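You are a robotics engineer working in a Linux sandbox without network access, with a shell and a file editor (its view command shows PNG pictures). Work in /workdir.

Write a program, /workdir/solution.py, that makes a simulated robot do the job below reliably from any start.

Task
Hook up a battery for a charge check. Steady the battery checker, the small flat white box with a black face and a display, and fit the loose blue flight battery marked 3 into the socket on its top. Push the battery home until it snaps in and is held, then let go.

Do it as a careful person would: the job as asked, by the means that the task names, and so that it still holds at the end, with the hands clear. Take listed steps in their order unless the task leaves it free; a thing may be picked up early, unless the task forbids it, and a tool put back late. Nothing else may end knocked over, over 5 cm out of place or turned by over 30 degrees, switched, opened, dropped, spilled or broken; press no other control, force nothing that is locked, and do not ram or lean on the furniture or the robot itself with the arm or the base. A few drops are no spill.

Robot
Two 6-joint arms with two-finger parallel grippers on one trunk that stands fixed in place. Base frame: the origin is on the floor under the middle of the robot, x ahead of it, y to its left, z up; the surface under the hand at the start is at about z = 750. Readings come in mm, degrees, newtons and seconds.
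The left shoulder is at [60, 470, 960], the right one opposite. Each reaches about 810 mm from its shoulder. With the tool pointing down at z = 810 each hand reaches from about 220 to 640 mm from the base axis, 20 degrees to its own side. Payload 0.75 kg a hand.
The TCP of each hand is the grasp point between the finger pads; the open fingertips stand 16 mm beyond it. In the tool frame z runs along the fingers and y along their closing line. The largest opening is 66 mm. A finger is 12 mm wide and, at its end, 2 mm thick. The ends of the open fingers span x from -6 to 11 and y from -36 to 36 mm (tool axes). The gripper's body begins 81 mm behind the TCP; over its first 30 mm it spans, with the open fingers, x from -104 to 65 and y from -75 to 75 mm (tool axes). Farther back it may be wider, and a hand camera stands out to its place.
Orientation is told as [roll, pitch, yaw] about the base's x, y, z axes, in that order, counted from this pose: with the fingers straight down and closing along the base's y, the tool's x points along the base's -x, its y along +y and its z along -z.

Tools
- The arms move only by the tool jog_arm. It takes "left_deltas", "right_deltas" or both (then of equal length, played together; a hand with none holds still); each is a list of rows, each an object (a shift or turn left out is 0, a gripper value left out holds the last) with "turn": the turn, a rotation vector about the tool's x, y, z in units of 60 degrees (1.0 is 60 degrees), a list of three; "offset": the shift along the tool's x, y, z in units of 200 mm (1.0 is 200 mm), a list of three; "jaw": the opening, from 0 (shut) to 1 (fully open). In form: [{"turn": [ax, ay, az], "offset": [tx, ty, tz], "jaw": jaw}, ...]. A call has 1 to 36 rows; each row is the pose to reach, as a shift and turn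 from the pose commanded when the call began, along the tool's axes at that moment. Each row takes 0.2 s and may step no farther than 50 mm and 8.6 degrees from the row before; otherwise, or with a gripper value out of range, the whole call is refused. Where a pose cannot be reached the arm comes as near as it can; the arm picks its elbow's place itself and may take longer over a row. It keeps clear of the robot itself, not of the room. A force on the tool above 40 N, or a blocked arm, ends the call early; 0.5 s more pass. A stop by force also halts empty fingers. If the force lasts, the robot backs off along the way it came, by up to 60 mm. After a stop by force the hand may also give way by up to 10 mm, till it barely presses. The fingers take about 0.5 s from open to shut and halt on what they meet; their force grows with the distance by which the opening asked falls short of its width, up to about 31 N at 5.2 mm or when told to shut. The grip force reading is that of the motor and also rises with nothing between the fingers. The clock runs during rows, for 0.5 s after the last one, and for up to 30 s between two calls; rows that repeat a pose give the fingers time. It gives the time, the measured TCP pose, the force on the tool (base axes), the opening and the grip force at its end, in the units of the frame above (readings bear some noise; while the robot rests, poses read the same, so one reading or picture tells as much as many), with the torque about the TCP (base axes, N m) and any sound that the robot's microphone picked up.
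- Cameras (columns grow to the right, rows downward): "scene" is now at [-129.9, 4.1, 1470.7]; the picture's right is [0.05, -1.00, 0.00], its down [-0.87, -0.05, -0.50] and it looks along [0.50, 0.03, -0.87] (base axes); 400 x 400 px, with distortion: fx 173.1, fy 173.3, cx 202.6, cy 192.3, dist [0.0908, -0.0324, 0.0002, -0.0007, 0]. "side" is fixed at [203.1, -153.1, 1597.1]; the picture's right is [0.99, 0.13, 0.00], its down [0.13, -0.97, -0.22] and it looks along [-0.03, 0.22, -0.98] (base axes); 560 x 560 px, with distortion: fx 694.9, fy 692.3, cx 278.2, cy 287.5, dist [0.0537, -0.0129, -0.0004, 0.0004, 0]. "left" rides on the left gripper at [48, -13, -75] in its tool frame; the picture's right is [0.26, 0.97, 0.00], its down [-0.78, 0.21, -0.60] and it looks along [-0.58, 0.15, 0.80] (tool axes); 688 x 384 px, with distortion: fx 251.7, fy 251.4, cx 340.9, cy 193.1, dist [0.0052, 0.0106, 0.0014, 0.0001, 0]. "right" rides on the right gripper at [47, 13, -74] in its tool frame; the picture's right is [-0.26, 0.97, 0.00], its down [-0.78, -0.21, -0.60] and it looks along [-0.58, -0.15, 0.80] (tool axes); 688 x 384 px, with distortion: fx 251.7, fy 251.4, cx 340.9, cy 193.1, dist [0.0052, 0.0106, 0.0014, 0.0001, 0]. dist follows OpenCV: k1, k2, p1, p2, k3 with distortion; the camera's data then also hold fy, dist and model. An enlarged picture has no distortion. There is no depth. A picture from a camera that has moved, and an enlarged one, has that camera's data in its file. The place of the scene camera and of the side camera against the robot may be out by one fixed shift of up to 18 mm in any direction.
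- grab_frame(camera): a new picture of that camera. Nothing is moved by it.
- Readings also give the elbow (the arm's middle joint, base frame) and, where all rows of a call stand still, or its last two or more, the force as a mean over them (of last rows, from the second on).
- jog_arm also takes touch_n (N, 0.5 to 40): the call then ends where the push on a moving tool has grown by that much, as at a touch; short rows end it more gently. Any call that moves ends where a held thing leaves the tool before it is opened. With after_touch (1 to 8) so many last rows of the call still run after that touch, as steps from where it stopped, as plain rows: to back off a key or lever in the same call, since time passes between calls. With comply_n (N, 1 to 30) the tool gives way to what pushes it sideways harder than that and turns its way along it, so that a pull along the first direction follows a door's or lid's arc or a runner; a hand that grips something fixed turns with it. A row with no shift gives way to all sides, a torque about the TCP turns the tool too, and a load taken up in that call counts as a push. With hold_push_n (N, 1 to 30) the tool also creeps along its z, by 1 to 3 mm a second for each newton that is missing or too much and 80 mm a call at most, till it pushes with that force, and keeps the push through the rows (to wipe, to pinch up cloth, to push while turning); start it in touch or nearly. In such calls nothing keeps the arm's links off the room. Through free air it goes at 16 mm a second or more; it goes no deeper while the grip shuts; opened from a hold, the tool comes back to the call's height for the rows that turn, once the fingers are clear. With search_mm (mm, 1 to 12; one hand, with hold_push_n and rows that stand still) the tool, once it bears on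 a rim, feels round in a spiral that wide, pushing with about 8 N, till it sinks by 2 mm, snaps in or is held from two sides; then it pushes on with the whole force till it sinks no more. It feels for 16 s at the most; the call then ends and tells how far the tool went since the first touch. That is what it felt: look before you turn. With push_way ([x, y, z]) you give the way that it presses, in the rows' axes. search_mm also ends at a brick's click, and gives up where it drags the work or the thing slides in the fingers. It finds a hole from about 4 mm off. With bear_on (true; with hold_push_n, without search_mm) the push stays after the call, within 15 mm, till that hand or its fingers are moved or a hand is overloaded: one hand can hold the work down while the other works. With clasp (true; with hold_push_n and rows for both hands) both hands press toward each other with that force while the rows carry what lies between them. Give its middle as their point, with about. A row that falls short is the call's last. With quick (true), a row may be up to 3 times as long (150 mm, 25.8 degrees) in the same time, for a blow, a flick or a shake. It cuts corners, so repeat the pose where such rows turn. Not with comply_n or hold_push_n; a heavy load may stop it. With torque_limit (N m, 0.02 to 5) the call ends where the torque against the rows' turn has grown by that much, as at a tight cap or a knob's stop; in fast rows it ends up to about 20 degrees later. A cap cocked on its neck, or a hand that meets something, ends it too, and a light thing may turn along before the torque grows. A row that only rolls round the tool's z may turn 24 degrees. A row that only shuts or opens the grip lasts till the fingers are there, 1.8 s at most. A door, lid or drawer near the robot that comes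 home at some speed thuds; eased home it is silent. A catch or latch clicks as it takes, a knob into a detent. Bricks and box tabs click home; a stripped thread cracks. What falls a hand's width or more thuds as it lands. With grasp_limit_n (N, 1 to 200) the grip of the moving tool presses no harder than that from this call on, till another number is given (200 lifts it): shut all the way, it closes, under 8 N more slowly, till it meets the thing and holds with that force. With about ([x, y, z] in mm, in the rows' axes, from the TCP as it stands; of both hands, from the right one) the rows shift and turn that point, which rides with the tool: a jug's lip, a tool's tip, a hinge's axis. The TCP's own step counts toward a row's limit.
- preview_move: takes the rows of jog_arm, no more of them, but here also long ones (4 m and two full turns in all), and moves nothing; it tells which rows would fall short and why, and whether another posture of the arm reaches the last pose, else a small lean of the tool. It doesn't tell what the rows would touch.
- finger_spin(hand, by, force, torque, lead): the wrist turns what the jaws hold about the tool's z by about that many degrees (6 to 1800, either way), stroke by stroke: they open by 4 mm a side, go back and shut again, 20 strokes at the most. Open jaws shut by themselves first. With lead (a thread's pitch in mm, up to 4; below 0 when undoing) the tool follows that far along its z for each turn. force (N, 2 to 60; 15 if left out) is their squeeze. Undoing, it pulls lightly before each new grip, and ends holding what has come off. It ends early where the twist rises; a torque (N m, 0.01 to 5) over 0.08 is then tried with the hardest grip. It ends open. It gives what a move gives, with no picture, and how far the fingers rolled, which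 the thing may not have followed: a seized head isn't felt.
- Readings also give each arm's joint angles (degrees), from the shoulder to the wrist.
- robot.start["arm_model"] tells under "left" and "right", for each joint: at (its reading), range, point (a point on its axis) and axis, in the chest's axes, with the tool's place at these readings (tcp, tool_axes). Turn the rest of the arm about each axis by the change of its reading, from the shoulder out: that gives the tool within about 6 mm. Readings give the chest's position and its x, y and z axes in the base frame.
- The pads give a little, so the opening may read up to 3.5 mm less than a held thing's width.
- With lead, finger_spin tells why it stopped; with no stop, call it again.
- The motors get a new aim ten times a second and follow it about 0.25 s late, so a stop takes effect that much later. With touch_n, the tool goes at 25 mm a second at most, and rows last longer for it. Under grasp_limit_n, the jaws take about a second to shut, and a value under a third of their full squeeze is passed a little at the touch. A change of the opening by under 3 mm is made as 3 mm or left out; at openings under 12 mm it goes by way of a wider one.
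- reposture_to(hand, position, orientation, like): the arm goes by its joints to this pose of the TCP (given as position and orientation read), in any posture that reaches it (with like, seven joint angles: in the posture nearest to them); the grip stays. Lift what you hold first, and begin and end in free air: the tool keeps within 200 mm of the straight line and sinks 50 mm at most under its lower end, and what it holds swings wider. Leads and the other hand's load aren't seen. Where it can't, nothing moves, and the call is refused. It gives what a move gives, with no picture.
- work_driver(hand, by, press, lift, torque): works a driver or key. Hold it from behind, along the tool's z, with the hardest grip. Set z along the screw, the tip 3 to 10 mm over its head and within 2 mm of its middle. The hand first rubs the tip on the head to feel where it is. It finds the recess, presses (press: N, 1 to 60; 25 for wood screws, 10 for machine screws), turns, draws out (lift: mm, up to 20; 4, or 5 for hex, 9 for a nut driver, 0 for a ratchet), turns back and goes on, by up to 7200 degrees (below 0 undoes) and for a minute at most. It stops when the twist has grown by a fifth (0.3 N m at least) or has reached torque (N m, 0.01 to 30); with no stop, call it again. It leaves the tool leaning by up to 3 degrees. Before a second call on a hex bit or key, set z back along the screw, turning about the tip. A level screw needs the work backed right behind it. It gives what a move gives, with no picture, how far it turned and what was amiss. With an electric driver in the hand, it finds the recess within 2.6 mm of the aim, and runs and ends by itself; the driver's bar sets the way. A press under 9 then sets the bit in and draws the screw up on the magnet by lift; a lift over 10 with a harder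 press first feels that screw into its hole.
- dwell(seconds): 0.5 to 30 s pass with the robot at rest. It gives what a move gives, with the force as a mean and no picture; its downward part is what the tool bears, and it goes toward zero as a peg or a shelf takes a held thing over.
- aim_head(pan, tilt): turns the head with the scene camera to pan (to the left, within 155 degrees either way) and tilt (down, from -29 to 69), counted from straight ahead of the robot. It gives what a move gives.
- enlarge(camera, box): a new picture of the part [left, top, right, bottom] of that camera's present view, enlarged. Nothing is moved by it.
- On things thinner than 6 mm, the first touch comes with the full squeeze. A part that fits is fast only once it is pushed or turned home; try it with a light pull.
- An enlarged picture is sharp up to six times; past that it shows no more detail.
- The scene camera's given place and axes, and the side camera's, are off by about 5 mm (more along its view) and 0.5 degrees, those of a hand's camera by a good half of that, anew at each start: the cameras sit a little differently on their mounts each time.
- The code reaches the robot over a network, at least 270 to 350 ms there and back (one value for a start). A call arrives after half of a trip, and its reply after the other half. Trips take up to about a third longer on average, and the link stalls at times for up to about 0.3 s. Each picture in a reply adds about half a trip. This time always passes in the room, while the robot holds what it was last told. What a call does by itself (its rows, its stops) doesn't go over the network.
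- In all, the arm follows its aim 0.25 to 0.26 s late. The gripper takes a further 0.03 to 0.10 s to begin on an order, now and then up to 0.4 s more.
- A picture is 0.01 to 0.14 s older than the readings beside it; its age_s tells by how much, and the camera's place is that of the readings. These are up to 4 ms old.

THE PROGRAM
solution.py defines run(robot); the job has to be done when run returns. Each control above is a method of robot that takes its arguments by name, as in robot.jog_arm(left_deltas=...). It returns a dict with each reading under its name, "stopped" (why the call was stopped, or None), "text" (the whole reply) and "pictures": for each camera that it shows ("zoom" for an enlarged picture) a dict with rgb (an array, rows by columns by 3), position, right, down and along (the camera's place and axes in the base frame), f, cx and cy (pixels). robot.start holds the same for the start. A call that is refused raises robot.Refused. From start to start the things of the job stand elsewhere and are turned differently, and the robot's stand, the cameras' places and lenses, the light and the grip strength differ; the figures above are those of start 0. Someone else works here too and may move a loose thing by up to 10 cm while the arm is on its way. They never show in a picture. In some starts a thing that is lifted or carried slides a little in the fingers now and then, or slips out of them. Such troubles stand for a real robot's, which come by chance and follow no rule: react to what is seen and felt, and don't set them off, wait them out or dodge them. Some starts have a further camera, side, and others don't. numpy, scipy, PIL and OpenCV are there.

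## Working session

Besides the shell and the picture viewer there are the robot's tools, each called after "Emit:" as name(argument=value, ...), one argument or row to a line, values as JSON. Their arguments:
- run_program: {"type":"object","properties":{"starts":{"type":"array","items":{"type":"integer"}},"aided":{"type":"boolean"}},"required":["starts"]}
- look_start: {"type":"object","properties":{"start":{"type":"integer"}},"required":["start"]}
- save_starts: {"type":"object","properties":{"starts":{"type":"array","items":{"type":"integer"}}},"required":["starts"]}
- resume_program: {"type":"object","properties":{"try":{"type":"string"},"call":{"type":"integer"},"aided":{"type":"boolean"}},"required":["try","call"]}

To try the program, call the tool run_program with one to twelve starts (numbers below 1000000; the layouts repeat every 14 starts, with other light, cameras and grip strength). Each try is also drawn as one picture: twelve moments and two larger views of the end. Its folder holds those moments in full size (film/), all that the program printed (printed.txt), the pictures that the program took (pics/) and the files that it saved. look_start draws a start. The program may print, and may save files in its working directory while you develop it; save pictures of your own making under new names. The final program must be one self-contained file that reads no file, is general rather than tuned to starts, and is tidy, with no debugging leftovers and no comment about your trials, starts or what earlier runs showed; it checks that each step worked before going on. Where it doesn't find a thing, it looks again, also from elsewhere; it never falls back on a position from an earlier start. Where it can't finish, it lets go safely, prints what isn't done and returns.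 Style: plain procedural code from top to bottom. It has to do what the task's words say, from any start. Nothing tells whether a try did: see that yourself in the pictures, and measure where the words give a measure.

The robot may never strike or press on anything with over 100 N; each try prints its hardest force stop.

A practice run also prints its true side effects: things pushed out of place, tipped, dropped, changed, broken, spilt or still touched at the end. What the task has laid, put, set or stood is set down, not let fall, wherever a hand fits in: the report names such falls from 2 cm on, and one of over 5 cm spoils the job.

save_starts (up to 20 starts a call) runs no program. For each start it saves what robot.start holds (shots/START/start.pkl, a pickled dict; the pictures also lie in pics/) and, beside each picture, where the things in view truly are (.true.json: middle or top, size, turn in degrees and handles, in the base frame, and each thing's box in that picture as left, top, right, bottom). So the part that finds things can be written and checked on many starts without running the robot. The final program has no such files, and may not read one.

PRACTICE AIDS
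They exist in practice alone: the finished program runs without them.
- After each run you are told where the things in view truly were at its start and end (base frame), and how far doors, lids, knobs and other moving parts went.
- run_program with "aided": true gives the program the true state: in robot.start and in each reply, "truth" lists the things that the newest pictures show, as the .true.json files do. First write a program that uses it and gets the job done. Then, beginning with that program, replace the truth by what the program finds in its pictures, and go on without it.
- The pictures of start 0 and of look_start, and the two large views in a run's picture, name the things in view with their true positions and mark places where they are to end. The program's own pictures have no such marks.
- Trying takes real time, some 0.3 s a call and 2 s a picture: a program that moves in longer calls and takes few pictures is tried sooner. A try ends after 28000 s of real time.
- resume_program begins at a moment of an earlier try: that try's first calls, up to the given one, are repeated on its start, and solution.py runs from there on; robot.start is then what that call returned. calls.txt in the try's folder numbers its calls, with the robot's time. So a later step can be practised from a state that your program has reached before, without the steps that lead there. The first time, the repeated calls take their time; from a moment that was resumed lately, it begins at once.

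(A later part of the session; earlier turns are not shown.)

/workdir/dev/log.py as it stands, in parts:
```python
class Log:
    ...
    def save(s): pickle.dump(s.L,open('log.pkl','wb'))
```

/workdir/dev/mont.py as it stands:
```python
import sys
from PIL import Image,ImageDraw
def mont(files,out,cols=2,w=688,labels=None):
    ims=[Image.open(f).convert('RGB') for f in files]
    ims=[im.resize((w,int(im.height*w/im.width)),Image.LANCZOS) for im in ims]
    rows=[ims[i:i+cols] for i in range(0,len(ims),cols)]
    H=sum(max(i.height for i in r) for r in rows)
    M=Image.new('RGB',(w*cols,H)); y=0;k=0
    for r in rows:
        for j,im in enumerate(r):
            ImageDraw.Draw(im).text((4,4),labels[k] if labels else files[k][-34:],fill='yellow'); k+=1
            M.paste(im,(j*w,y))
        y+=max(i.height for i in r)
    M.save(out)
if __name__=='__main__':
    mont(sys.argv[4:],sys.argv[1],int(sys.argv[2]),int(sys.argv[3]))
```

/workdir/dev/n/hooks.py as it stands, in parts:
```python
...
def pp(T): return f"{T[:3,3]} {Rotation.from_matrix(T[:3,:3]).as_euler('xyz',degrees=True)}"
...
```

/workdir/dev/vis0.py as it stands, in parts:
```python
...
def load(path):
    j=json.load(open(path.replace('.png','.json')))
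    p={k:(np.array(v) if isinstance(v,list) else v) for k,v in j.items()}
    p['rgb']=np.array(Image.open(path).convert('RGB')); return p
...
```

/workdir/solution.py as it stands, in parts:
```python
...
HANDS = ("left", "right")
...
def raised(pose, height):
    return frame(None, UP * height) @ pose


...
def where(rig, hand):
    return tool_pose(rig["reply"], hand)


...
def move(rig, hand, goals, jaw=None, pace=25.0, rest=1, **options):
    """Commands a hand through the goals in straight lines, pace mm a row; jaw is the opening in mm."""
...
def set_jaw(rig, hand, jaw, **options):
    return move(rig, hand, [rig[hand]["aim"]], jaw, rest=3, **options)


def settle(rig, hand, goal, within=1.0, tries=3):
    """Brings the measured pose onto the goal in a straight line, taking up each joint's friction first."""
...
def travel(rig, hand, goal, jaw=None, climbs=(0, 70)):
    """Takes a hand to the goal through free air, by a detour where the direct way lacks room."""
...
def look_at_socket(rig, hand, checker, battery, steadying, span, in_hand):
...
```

View /workdir/dev/a.png

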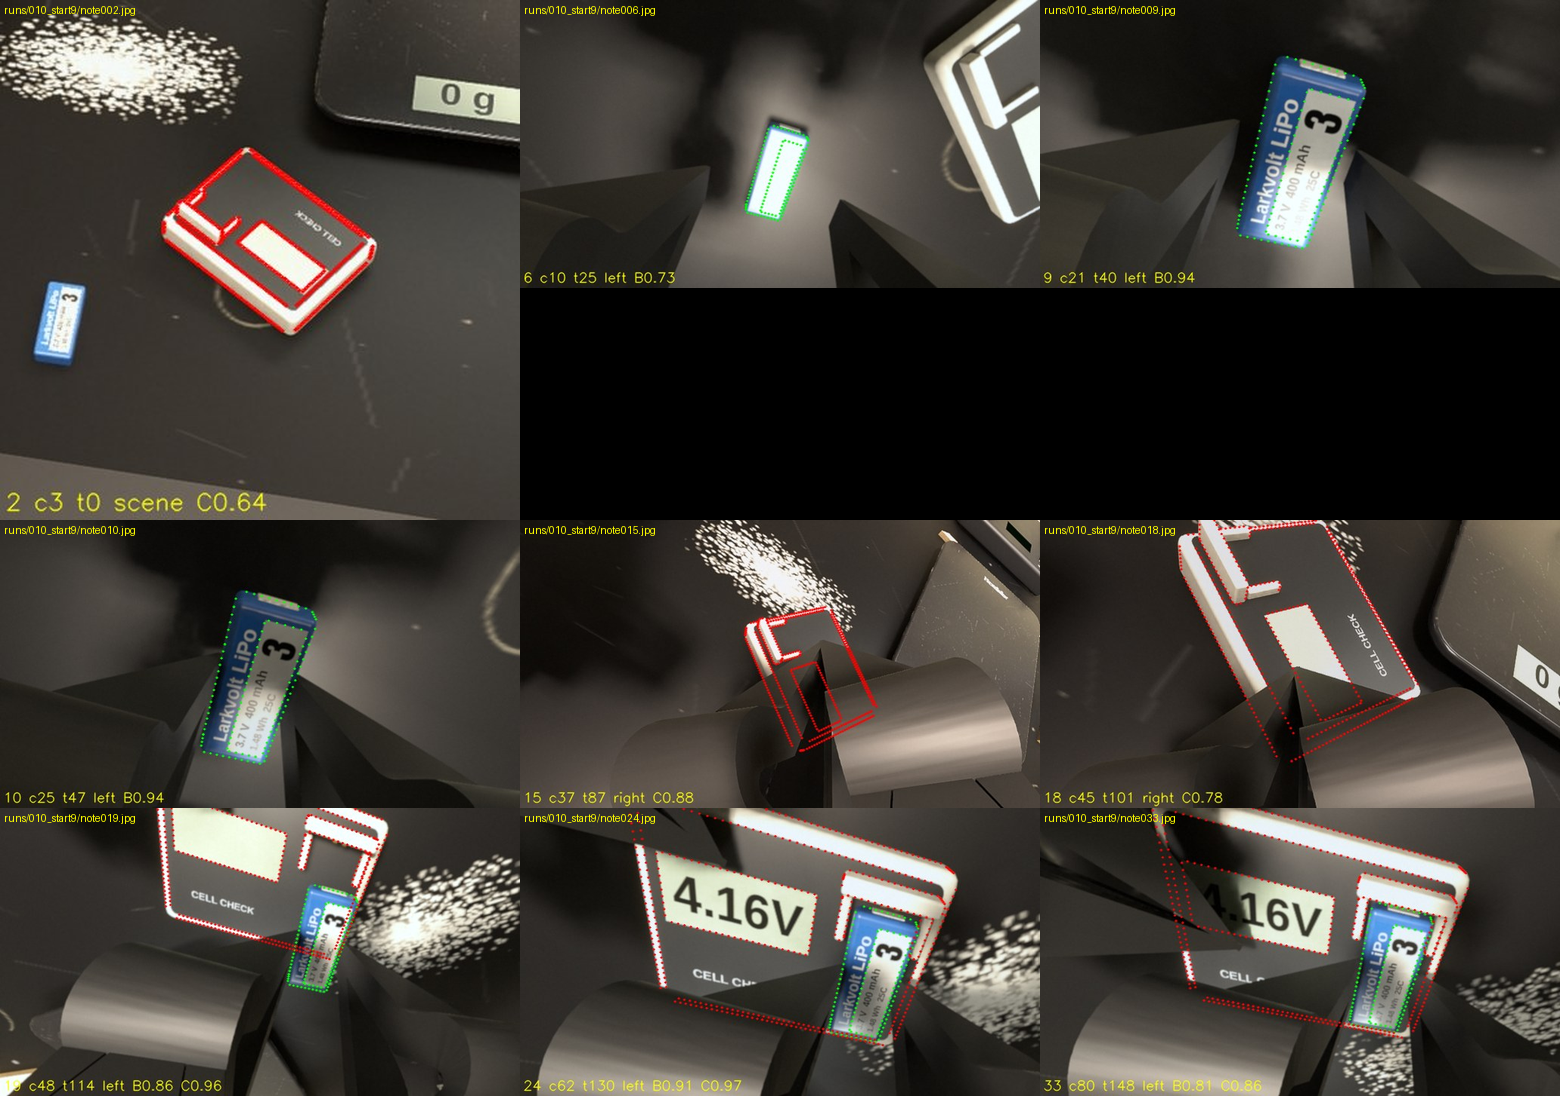

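```bash
cd /workdir; python3 - <<'E'
import pickle
L=pickle.load(open('runs/010_start9/log.pkl','rb'))
print([k for k in L[61][2]]); print(L[61][2]['text'][-420:]); print(L[44][1].keys(), L[44][2]['text'][-300:])
for i in (42,44,47,59,61,63,65,79):
    r=L[i][2]; print(i,L[i][0],r.get('right_position'),r.get('right_force'))
print(set(k for n,kw,r in L for k in r))
E
cat > dev/n/x2.py <<'E'
def resume(robot, run, call, start):
    st = pickle.load(open(f'/workdir/shots/{start}/start.pkl', 'rb'))
    n, arms, more = pickle.load(open(f'/workdir/runs/{run}/state{call}.pkl', 'rb'))
    L = pickle.load(open(f'/workdir/runs/{run}/log.pkl', 'rb'))
    rig = {'robot': robot, 'reply': [r for _, _, r in L[:call + 1] if 'left_position' in r][-1], 'head': st['pictures']['scene']}
    for h in HANDS: rig[h] = dict(arms[h], lens=st['pictures'][h])
    return rig, more
def run(robot):
    rig, m = resume(robot, '010_start9', 60, 9)
    C, B, st, plan, held = (m[k] for k in ('C', 'B', 'st', 'plan', 'held')); fit, hold = plan['fit'], plan['hold']
    set_jaw(rig, fit, 34)
    C, B = look_at_socket(rig, fit, C, B, st, 3, False)
    settle(rig, fit, raised(where(rig, fit), 30), 3, 2)
    C, B = look_at_socket(rig, fit, C, B, st, 3, False)
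    pin = plan['pinch']; print(pp(pin))
    travel(rig, fit, raised(C @ pin, 30), jaw=66)
    for z in (14, 9, 0):
        C, B = look_at_socket(rig, fit, C, B, st, 10, False)
        settle(rig, fit, raised(C @ pin, z), 0.8, 3)
    C, B = look_at_socket(rig, fit, C, B, st, 3, False)
    for n in (3, 5, 7, 9, 12, 15, 19, 24, 200):
        r = move(rig, fit, [rig[fit]['aim']], jaw=0, rest=8, grasp_limit_n=n); print(n, r[fit + '_width'], r[fit + '_grip_force'])
        C, B = look_at_socket(rig, fit, C, B, st, 3, False)
    set_jaw(rig, fit, 64)
    settle(rig, fit, raised(where(rig, fit), 30), 3, 2)
    C, B = look_at_socket(rig, fit, C, B, st, 3, False)
    move(rig, hold, [raised(rig[hold]['aim'], 80)])
E
cat dev/n/[0-4]*.py dev/n/x2.py dev/n/hooks.py > solution.py
```

```text
['stopped', 'text', 'time', 'left_position', 'left_orientation', 'left_force', 'left_moment', 'left_width', 'left_grip_force', 'left_joint angles', 'left_elbow', 'right_position', 'right_orientation', 'right_force', 'right_still pressing with', 'right_moment', 'right_width', 'right_grip_force', 'right_joint angles', 'right_elbow', "left joints allow a turn about the tool's z of", 'chest position', 'chest axes', 'head pan, tilt', 'truth', 'pictures']
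3, 13.0]
right_still pressing with: 8
right_moment: [-0.11, -0.14, -0.25]
right_width: 0.0
right_grip_force: 22.0
right_joint angles: [70.4, 50.9, 0.0, 82.7, -78.4, 47.3, -96.6]
right_elbow: [151.2, -214.9, 1103.1]
left joints allow a turn about the tool's z of: [180.0, -160.0]
chest position: [-0.3, -0.1, 960.1]
chest axes: [[1.0, 0.0, 0.0003], [0.0, 1.0, 0.0001], [-0.0003, -0.0001, 1.0]]
head pan, tilt: [9.9, 65.4]
dict_keys(['right_deltas', 'hold_push_n', 'bear_on', 'push_way']) 
right_joint angles: [70.5, 50.6, 0.0, 83.2, -77.9, 47.5, -96.9]
right_elbow: [150.0, -216.0, 1104.1]
right joints allow a turn about the tool's z of: [270.0, -80.0]
chest position: [-0.2, -0.0, 960.1]
chest axes: [[1.0, 0.0, 0.0001], [0.0, 1.0, 0.0], [-0.0001, 0.0, 1.0]]
head pan, tilt: [9.9, 65.4]
42 jog_arm [379.5, 4.9, 786.9] [2.8, 11.9, -4.9]
44 jog_arm [383.4, 11.8, 781.2] [-4.2, -7.6, 13.4]
47 jog_arm [384.7, 13.1, 781.1] [-3.4, -6.6, 13.7]
59 jog_arm [385.2, 14.0, 781.2] [-2.4, -2.9, 13.5]
61 jog_arm [385.3, 14.1, 781.2] [-1.7, -2.3, 13.0]
63 jog_arm [385.3, 14.3, 781.2] [-0.9, -1.1, 12.7]
65 jog_arm [384.7, 14.8, 781.1] [-2.3, -1.4, 13.5]
79 jog_arm [383.5, 16.6, 781.2] [-1.8, -0.1, 12.2]
{'time', '1.25 times; it has an f, cx and cy of its own', 'right_still pressing with', '2.25 times; it has an f, cx and cy of its own', 'right_position', '1.54 times; it has an f, cx and cy of its own', 'right_joint angles', "left joints allow a turn about the tool's z of", 'right_width', '2.12 times; it has an f, cx and cy of its own', '1.77 times; it has an f, cx and cy of its own', 'chest axes', '1.55 times; it has an f, cx and cy of its own', 'right_force', 'left_mean force', 'right_mean force', 'pictures', 'chest position', '1.60 times; it has an f, cx and cy of its own', 'left_orientation', 'right_orientation',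 "right joints allow a turn about the tool's z of", '5.99 times; it has an f, cx and cy of its own', 'truth', '1.91 times; it has an f, cx and cy of its own', '1.49 times; it has an f, cx and cy of its own', 'left_force', '3.57 times; it has an f, cx and cy of its own', '3.64 times; it has an f, cx and cy of its own', '5.98 times; it has an f, cx and cy of its own', '6.00 times; it has an f, cx and cy of its own', '1.64 times; it has an f, cx and cy of its own', 'text', 'left_moment', '1.53 times; it has an f, cx and cy of its own', 'right_grip_force', 'left_elbow', '4.48 times; it has an f, cx and cy of its own', '1.59 times; it has an f, cx and cy of its own', 'right_moment', '1.36 times; it has an f, cx and cy of its own', 'left_grip_force', 'right_elbow', '1.24 times; it has an f, cx and cy of its own', 'left_joint angles', '1.65 times; it has an f, cx and cy of its own', 'left_width', 'arm_model', '1.56 times; it has an f, cx and cy of its own', 'left_position', '2.33 times; it has an f, cx and cy of its own', 'stopped', '1.67 times; it has an f, cx and cy of its own', '4.24 times; it has an f, cx and cy of its own', 'head pan, tilt'}
```

Emit:
resume_program(
  try="010_start9",
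  call=60,
  aided=true,
)

```text
start 9: the program ran to its end; ended at 198 s after 41 calls; force stops 0; side effects: none; picture: runs/011_start9/film.png
truly, at the start (base frame, mm): battery checker middle [367.0, -2.0, 764.0], turned 56.0 degrees; white remote elevator stick middle [515.0, 230.0, 803.0], turned to 0.0 degrees (shut 0.0, open 22.0); white remote flight mode switch middle [490.0, 276.0, 787.0], slid to 4.0 (shut 0.0, open 8.0); white remote aileron gimbal middle [515.0, 230.0, 786.0], turned to 0.0 degrees (shut -22.0, open 22.0); number 3 flight battery middle [300.0, 100.0, 754.0], turned -90.0 degrees; white remote power button middle [508.0, 276.0, 786.0], slid to -0.0 (shut 0.0, open 1.0); white remote throttle stick middle [502.0, 319.0, 802.0], turned to -0.0 degrees (shut 0.0, open 32.0); remote control middle [488.0, 274.0, 768.0], turned -85.0 degrees; white remote rudder gimbal middle [508.0, 320.0, 786.0], turned to 0.0 degrees (shut -22.0, open 22.0); bench scale tare button middle [474.0, -155.0, 769.0], slid to -0.0 (shut 0.0, open 2.0); starboard sport plane propeller middle [717.0, 178.0, 796.0], turned to -0.0 degrees (shut 0.0, open 360.0); bench scale middle [560.0, -100.0, 759.0], turned -90.0 degrees; port sport plane propeller middle [711.0, 50.0, 796.0], turned to -0.0 degrees (shut 0.0, open 360.0)
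truly, at the end (base frame, mm): battery checker middle [420.0, 37.0, 764.0], turned 53.0 degrees; number 3 flight battery middle [438.0, 60.0, 774.0], turned 52.0 degrees; white remote elevator stick middle [515.0, 230.0, 803.0], turned to 0.0 degrees (shut 0.0, open 22.0); white remote aileron gimbal middle [515.0, 230.0, 786.0], turned to 0.0 degrees (shut -22.0, open 22.0); bench scale tare button middle [474.0, -155.0, 769.0], slid to -0.0 (shut 0.0, open 2.0); bench scale middle [560.0, -100.0, 759.0], turned -90.0 degrees; white remote flight mode switch middle [490.0, 276.0, 787.0], slid to 4.0 (shut 0.0, open 8.0); white remote power button middle [508.0, 276.0, 786.0], slid to -0.0 (shut 0.0, open 1.0); remote control middle [488.0, 274.0, 768.0], turned -85.0 degrees; white remote throttle stick middle [502.0, 319.0, 802.0], turned to -0.0 degrees (shut 0.0, open 32.0); white remote rudder gimbal middle [508.0, 320.0, 786.0], turned to 0.0 degrees (shut -22.0, open 22.0); port sport plane propeller middle [711.0, 50.0, 796.0], turned to -0.0 degrees (shut 0.0, open 360.0); balsa offcut middle [689.0, -44.0, 753.0], turned -98.0 degrees; starboard sport plane propeller middle [717.0, 178.0, 796.0], turned to -0.0 degrees (shut 0.0, open 360.0); thrust stand knob middle [759.0, -47.0, 784.0], turned to 0.0 degrees (shut 0.0, open 180.0); sport plane middle [749.0, 113.0, 800.0], turned 88.0 degrees
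truly, parts that move: white remote elevator stick turns from 0 (shut) to 22 (open) degrees: 0 at the start, 0 to 0 on the way, 0 at the end; white remote flight mode switch slides from 0 (shut) to 8 (open) mm: 4 at the start, 4 to 4 on the way, 4 at the end; white remote aileron gimbal turns from -22 (shut) to 22 (open) degrees: 0 at the start, 0 to 0 on the way, 0 at the end; white remote power button slides from 0 (shut) to 1 (open) mm: -0 at the start, -0 to -0 on the way, -0 at the end; white remote throttle stick turns from 0 (shut) to 32 (open) degrees: -0 at the start, -0 to -0 on the way, -0 at the end; white remote rudder gimbal turns from -22 (shut) to 22 (open) degrees: 0 at the start, 0 to 0 on the way, 0 at the end; bench scale tare button slides from 0 (shut) to 2 (open) mm: -0 at the start, -0 to -0 on the way, -0 at the end; starboard sport plane propeller turns from 0 (shut) to 360 (open) degrees: -0 at the start, -0 to -0 on the way, -0 at the end
0 c2 t131 left C0.98 B0.93 C [420.8  41.2 747.4] 52.1 rel [ 0.5 -4.7  0. ] [-0.4 -0.4  0.1] tip [-1.1 -8.7 12.7]
1 c5 t136 left C0.97 B0.87 C [421.   41.9 747.5] 52.1 rel [ 0.4 -4.4  0.3] [0.7 0.2 0. ] tip [-1.7 -9.3 43.2]
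[28.  0. 39.] [180.   0. 180.]
2 c7 t141 left C0.88 B0.99 C [419.2  41.9 747.6] 52.1 rel [ 0.1 -5.   0.7] [ 0.1 -0.1  0.3] tip [ 1.8 -1.3 34. ]
3 c11 t147 left C0.94 B0.99 C [419.8  41.8 747.6] 52.0 rel [-0.  -4.9  0.6] [-0.1  0.   0.1] tip [-0.4  1.9 14.6]
4 c14 t150 left C0.89 B0.96 C [419.6  41.6 747.7] 52.0 rel [-0.  -4.9  0.5] [-0.1  0.   0.1] tip [-0.2  0.4 12.2]
5 c18 t155 left C0.94 B0.82 C [419.5  42.  747.4] 52.1 rel [ 0.  -4.9  0.4] [0.2 0.1 0.3] tip [0.3 0.1 4.1]
3 52.6 3.2
6 c20 t163 left C0.86 B0.81 C [419.9  41.9 747.6] 52.1 rel [ 0.5 -1.7 -0. ] [-0.2  0.1 -0.1] tip [1.4 0.7 3.7]
5 52.6 3.9
7 c22 t166 left C0.95 B0.81 C [420.   42.  747.6] 52.1 rel [ 0.5 -1.6  0. ] [-0.2  0.2 -0.1] tip [1.5 0.7 3.7]
7 50.6 7.9
8 c24 t170 left C0.95 B0.81 C [420.4  41.9 747.4] 52.0 rel [ 0.4 -0.   0.2] [0.  0.2 0.2] tip [1.4 1.8 4.1]
9 50.6 7.6
9 c26 t173 left C0.95 B0.81 C [420.4  41.9 747.4] 52.0 rel [ 0.5 -0.1  0. ] [-0.3  0.2  0. ] tip [1.4 1.8 4. ]
12 50.6 11.2
10 c28 t176 left C0.95 B0.81 C [420.5  42.  747.5] 52.0 rel [ 0.5 -0.1  0. ] [-0.4  0.2  0. ] tip [1.4 1.7 3.9]
15 50.4 14.0
11 c30 t179 left C0.95 B0.81 C [420.3  42.1 747.6] 51.9 rel [ 0.5 -0.1 -0. ] [-0.6  0.2 -0.1] tip [1.4 1.5 3.8]
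19 50.2 17.0
12 c32 t182 left C0.95 B0.81 C [420.4  42.1 747.6] 51.9 rel [ 0.4 -0.   0.2] [-0.2  0.2  0.1] tip [1.4 1.5 3.8]
24 50.0 22.4
13 c34 t186 left C0.96 B0.80 C [420.4  42.2 747.7] 51.9 rel [ 0.4 -0.   0.2] [ 0.1 -0.   0.2] tip [1.4 1.5 3.7]
200 50.0 28.8
14 c36 t189 left C0.96 B0.81 C [420.4  42.2 747.7] 51.8 rel [0.4 0.  0.2] [0.2 0.  0.3] tip [1.4 1.6 3.7]
15 c40 t196 left C0.94 B0.99 C [421.1  42.6 747.3] 51.2 rel [ 0.5 -0.7  0.8] [-0.1 -0.2  0.1] tip [ 0.3  0.4 37. ]
cpu 2
```

```bash
cd /workdir; python3 - <<'E'
import pickle
L=pickle.load(open('runs/011_start9/log.pkl','rb'))
print(L[23][2]['text']); print([ (i,k,r[k]) for i,(n,kw,r) in enumerate(L) for k in r if 'sound' in k or 'heard' in k], [i for i,(n,kw,r) in enumerate(L) if 'click' in r['text']])
print(L[24][2]['text'])
E
python3 dev/mont.py dev/a.png 3 520 runs/011_start9/note0{00,01,05,07,08,15}.jpg
```

```text
time: 169.6
left_position: [437.6, 65.0, 787.9]
left_orientation: [1.8, -0.9, 51.8]
left_force: [7.5, -7.5, 8.3]
left_mean force: [3.18, -3.58, 6.97]
left_moment: [0.15, 0.36, 0.04]
left_width: 50.6
left_grip_force: 7.9
left_joint angles: [47.2, 54.0, 0.0, 55.5, -0.6, 72.3, 99.2]
left_elbow: [249.2, 265.9, 1088.0]
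right_position: [386.3, 14.9, 780.9]
right_orientation: [40.3, 41.3, -119.1]
right_force: [-0.2, -2.8, 12.7]
right_mean force: [-1.06, -3.08, 13.38]
right_still pressing with: 8
right_moment: [0.01, -0.14, 0.01]
right_width: 0.0
right_grip_force: 22.0
right_joint angles: [70.3, 51.1, 0.0, 82.4, -78.6, 47.3, -96.4]
right_elbow: [151.0, -215.1, 1101.7]
left joints allow a turn about the tool's z of: [270.0, -70.0]
chest position: [-0.4, -0.0, 960.1]
chest axes: [[1.0, 0.0, 0.0003], [0.0, 1.0, 0.0], [-0.0003, 0.0, 1.0]]
head pan, tilt: [9.9, 65.4]
[] []
1.56 times; it has an f, cx and cy of its own
```

View /workdir/dev/a.png

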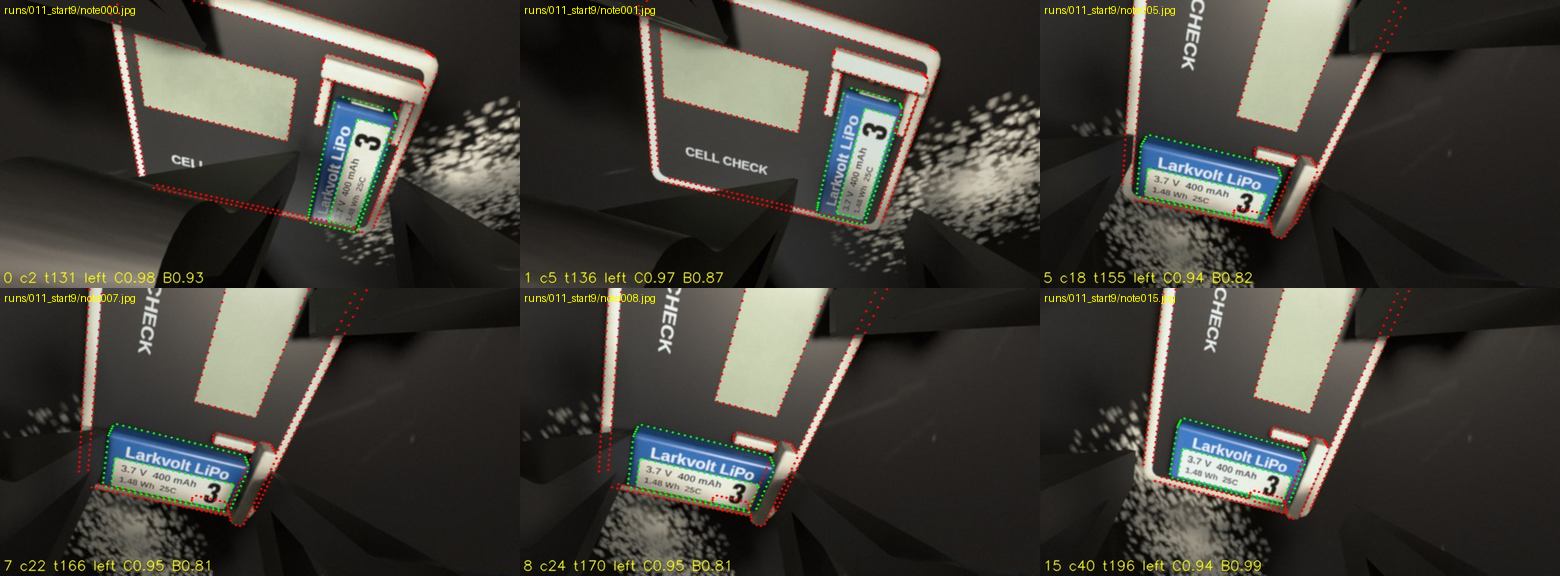

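```bash
cd /workdir; python3 - <<'E'
from PIL import Image
a=Image.open('runs/011_start9/film.png').crop((640,600,1280,1000)); b=Image.open('runs/010_start9/film.png').crop((640,600,1280,1000))
M=Image.new('RGB',(1280,1120)); M.paste(a,(0,0)); M.paste(b,(640,0))
for k,n in enumerate((22,23,24,25)):
    M.paste(Image.open(f'runs/010_start9/note0{n}.jpg').resize((640,357)),(640*(k%2),400+360*(k//2)))
M.save('dev/a.png')
import pickle
for run,idx in (('010_start9',(59,61,63,65,79)),('011_start9',(1,19,21,23,25,39,41))):
  L=pickle.load(open(f'runs/{run}/log.pkl','rb'))
  for i in idx:
    print(run,i,[{k:v for k,v in t.items() if k not in('box','size')} for t in L[i][2].get('truth',[]) if 'checker' in t['name'] or 'number 3' in t['name']])
E
```

```text
010_start9 59 [{'name': 'battery checker', 'centre': [419.0, 37.0, 764.0], 'yaw': 53.0, 'tilt': 0, 'foot_top_z': [750.0, 779.0]}, {'name': 'number 3 flight battery', 'centre': [439.0, 57.0, 776.0], 'yaw': 53.0, 'tilt': 1, 'foot_top_z': [771.0, 781.0]}]
010_start9 61 [{'name': 'battery checker', 'centre': [419.0, 37.0, 764.0], 'yaw': 53.0, 'tilt': 0, 'foot_top_z': [750.0, 779.0]}, {'name': 'number 3 flight battery', 'centre': [439.0, 57.0, 776.0], 'yaw': 53.0, 'tilt': 1, 'foot_top_z': [771.0, 781.0]}]
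010_start9 63 [{'name': 'battery checker', 'centre': [419.0, 37.0, 764.0], 'yaw': 53.0, 'tilt': 0, 'foot_top_z': [750.0, 779.0]}, {'name': 'number 3 flight battery', 'centre': [437.0, 58.0, 775.0], 'yaw': 53.0, 'tilt': 0, 'foot_top_z': [770.0, 780.0]}]
010_start9 65 [{'name': 'battery checker', 'centre': [417.0, 39.0, 764.0], 'yaw': 54.0, 'tilt': 0, 'foot_top_z': [750.0, 779.0]}, {'name': 'number 3 flight battery', 'centre': [435.0, 60.0, 775.0], 'yaw': 54.0, 'tilt': 0, 'foot_top_z': [770.0, 780.0]}]
010_start9 79 [{'name': 'battery checker', 'centre': [399.0, 57.0, 764.0], 'yaw': 56.0, 'tilt': 0, 'foot_top_z': [750.0, 779.0]}, {'name': 'number 3 flight battery', 'centre': [416.0, 79.0, 775.0], 'yaw': 56.0, 'tilt': 0, 'foot_top_z': [771.0, 780.0]}]
011_start9 1 [{'name': 'battery checker', 'centre': [419.0, 37.0, 764.0], 'yaw': 53.0, 'tilt': 0, 'foot_top_z': [750.0, 779.0]}, {'name': 'number 3 flight battery', 'centre': [440.0, 56.0, 774.0], 'yaw': 53.0, 'tilt': 0, 'foot_top_z': [770.0, 779.0]}]
011_start9 19 [{'name': 'battery checker', 'centre': [419.0, 38.0, 764.0], 'yaw': 53.0, 'tilt': 0, 'foot_top_z': [750.0, 779.0]}, {'name': 'number 3 flight battery', 'centre': [438.0, 60.0, 774.0], 'yaw': 53.0, 'tilt': 0, 'foot_top_z': [770.0, 779.0]}]
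011_start9 21 [{'name': 'battery checker', 'centre': [419.0, 38.0, 764.0], 'yaw': 53.0, 'tilt': 0, 'foot_top_z': [750.0, 779.0]}, {'name': 'number 3 flight battery', 'centre': [438.0, 60.0, 774.0], 'yaw': 53.0, 'tilt': 0, 'foot_top_z': [770.0, 779.0]}]
011_start9 23 [{'name': 'battery checker', 'centre': [420.0, 38.0, 764.0], 'yaw': 53.0, 'tilt': 0, 'foot_top_z': [750.0, 779.0]}, {'name': 'number 3 flight battery', 'centre': [437.0, 61.0, 774.0], 'yaw': 53.0, 'tilt': 0, 'foot_top_z': [770.0, 779.0]}]
011_start9 25 [{'name': 'battery checker', 'centre': [420.0, 38.0, 764.0], 'yaw': 53.0, 'tilt': 0, 'foot_top_z': [750.0, 779.0]}, {'name': 'number 3 flight battery', 'centre': [437.0, 61.0, 774.0], 'yaw': 53.0, 'tilt': 0, 'foot_top_z': [770.0, 779.0]}]
011_start9 39 [{'name': 'battery checker', 'centre': [421.0, 37.0, 764.0], 'yaw': 52.0, 'tilt': 0, 'foot_top_z': [750.0, 779.0]}, {'name': 'number 3 flight battery', 'centre': [439.0, 60.0, 774.0], 'yaw': 52.0, 'tilt': 0, 'foot_top_z': [770.0, 779.0]}]
011_start9 41 [{'name': 'battery checker', 'centre': [420.0, 37.0, 764.0], 'yaw': 53.0, 'tilt': 0, 'foot_top_z': [750.0, 779.0]}, {'name': 'number 3 flight battery', 'centre': [438.0, 60.0, 774.0], 'yaw': 52.0, 'tilt': 0, 'foot_top_z': [770.0, 779.0]}]
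```

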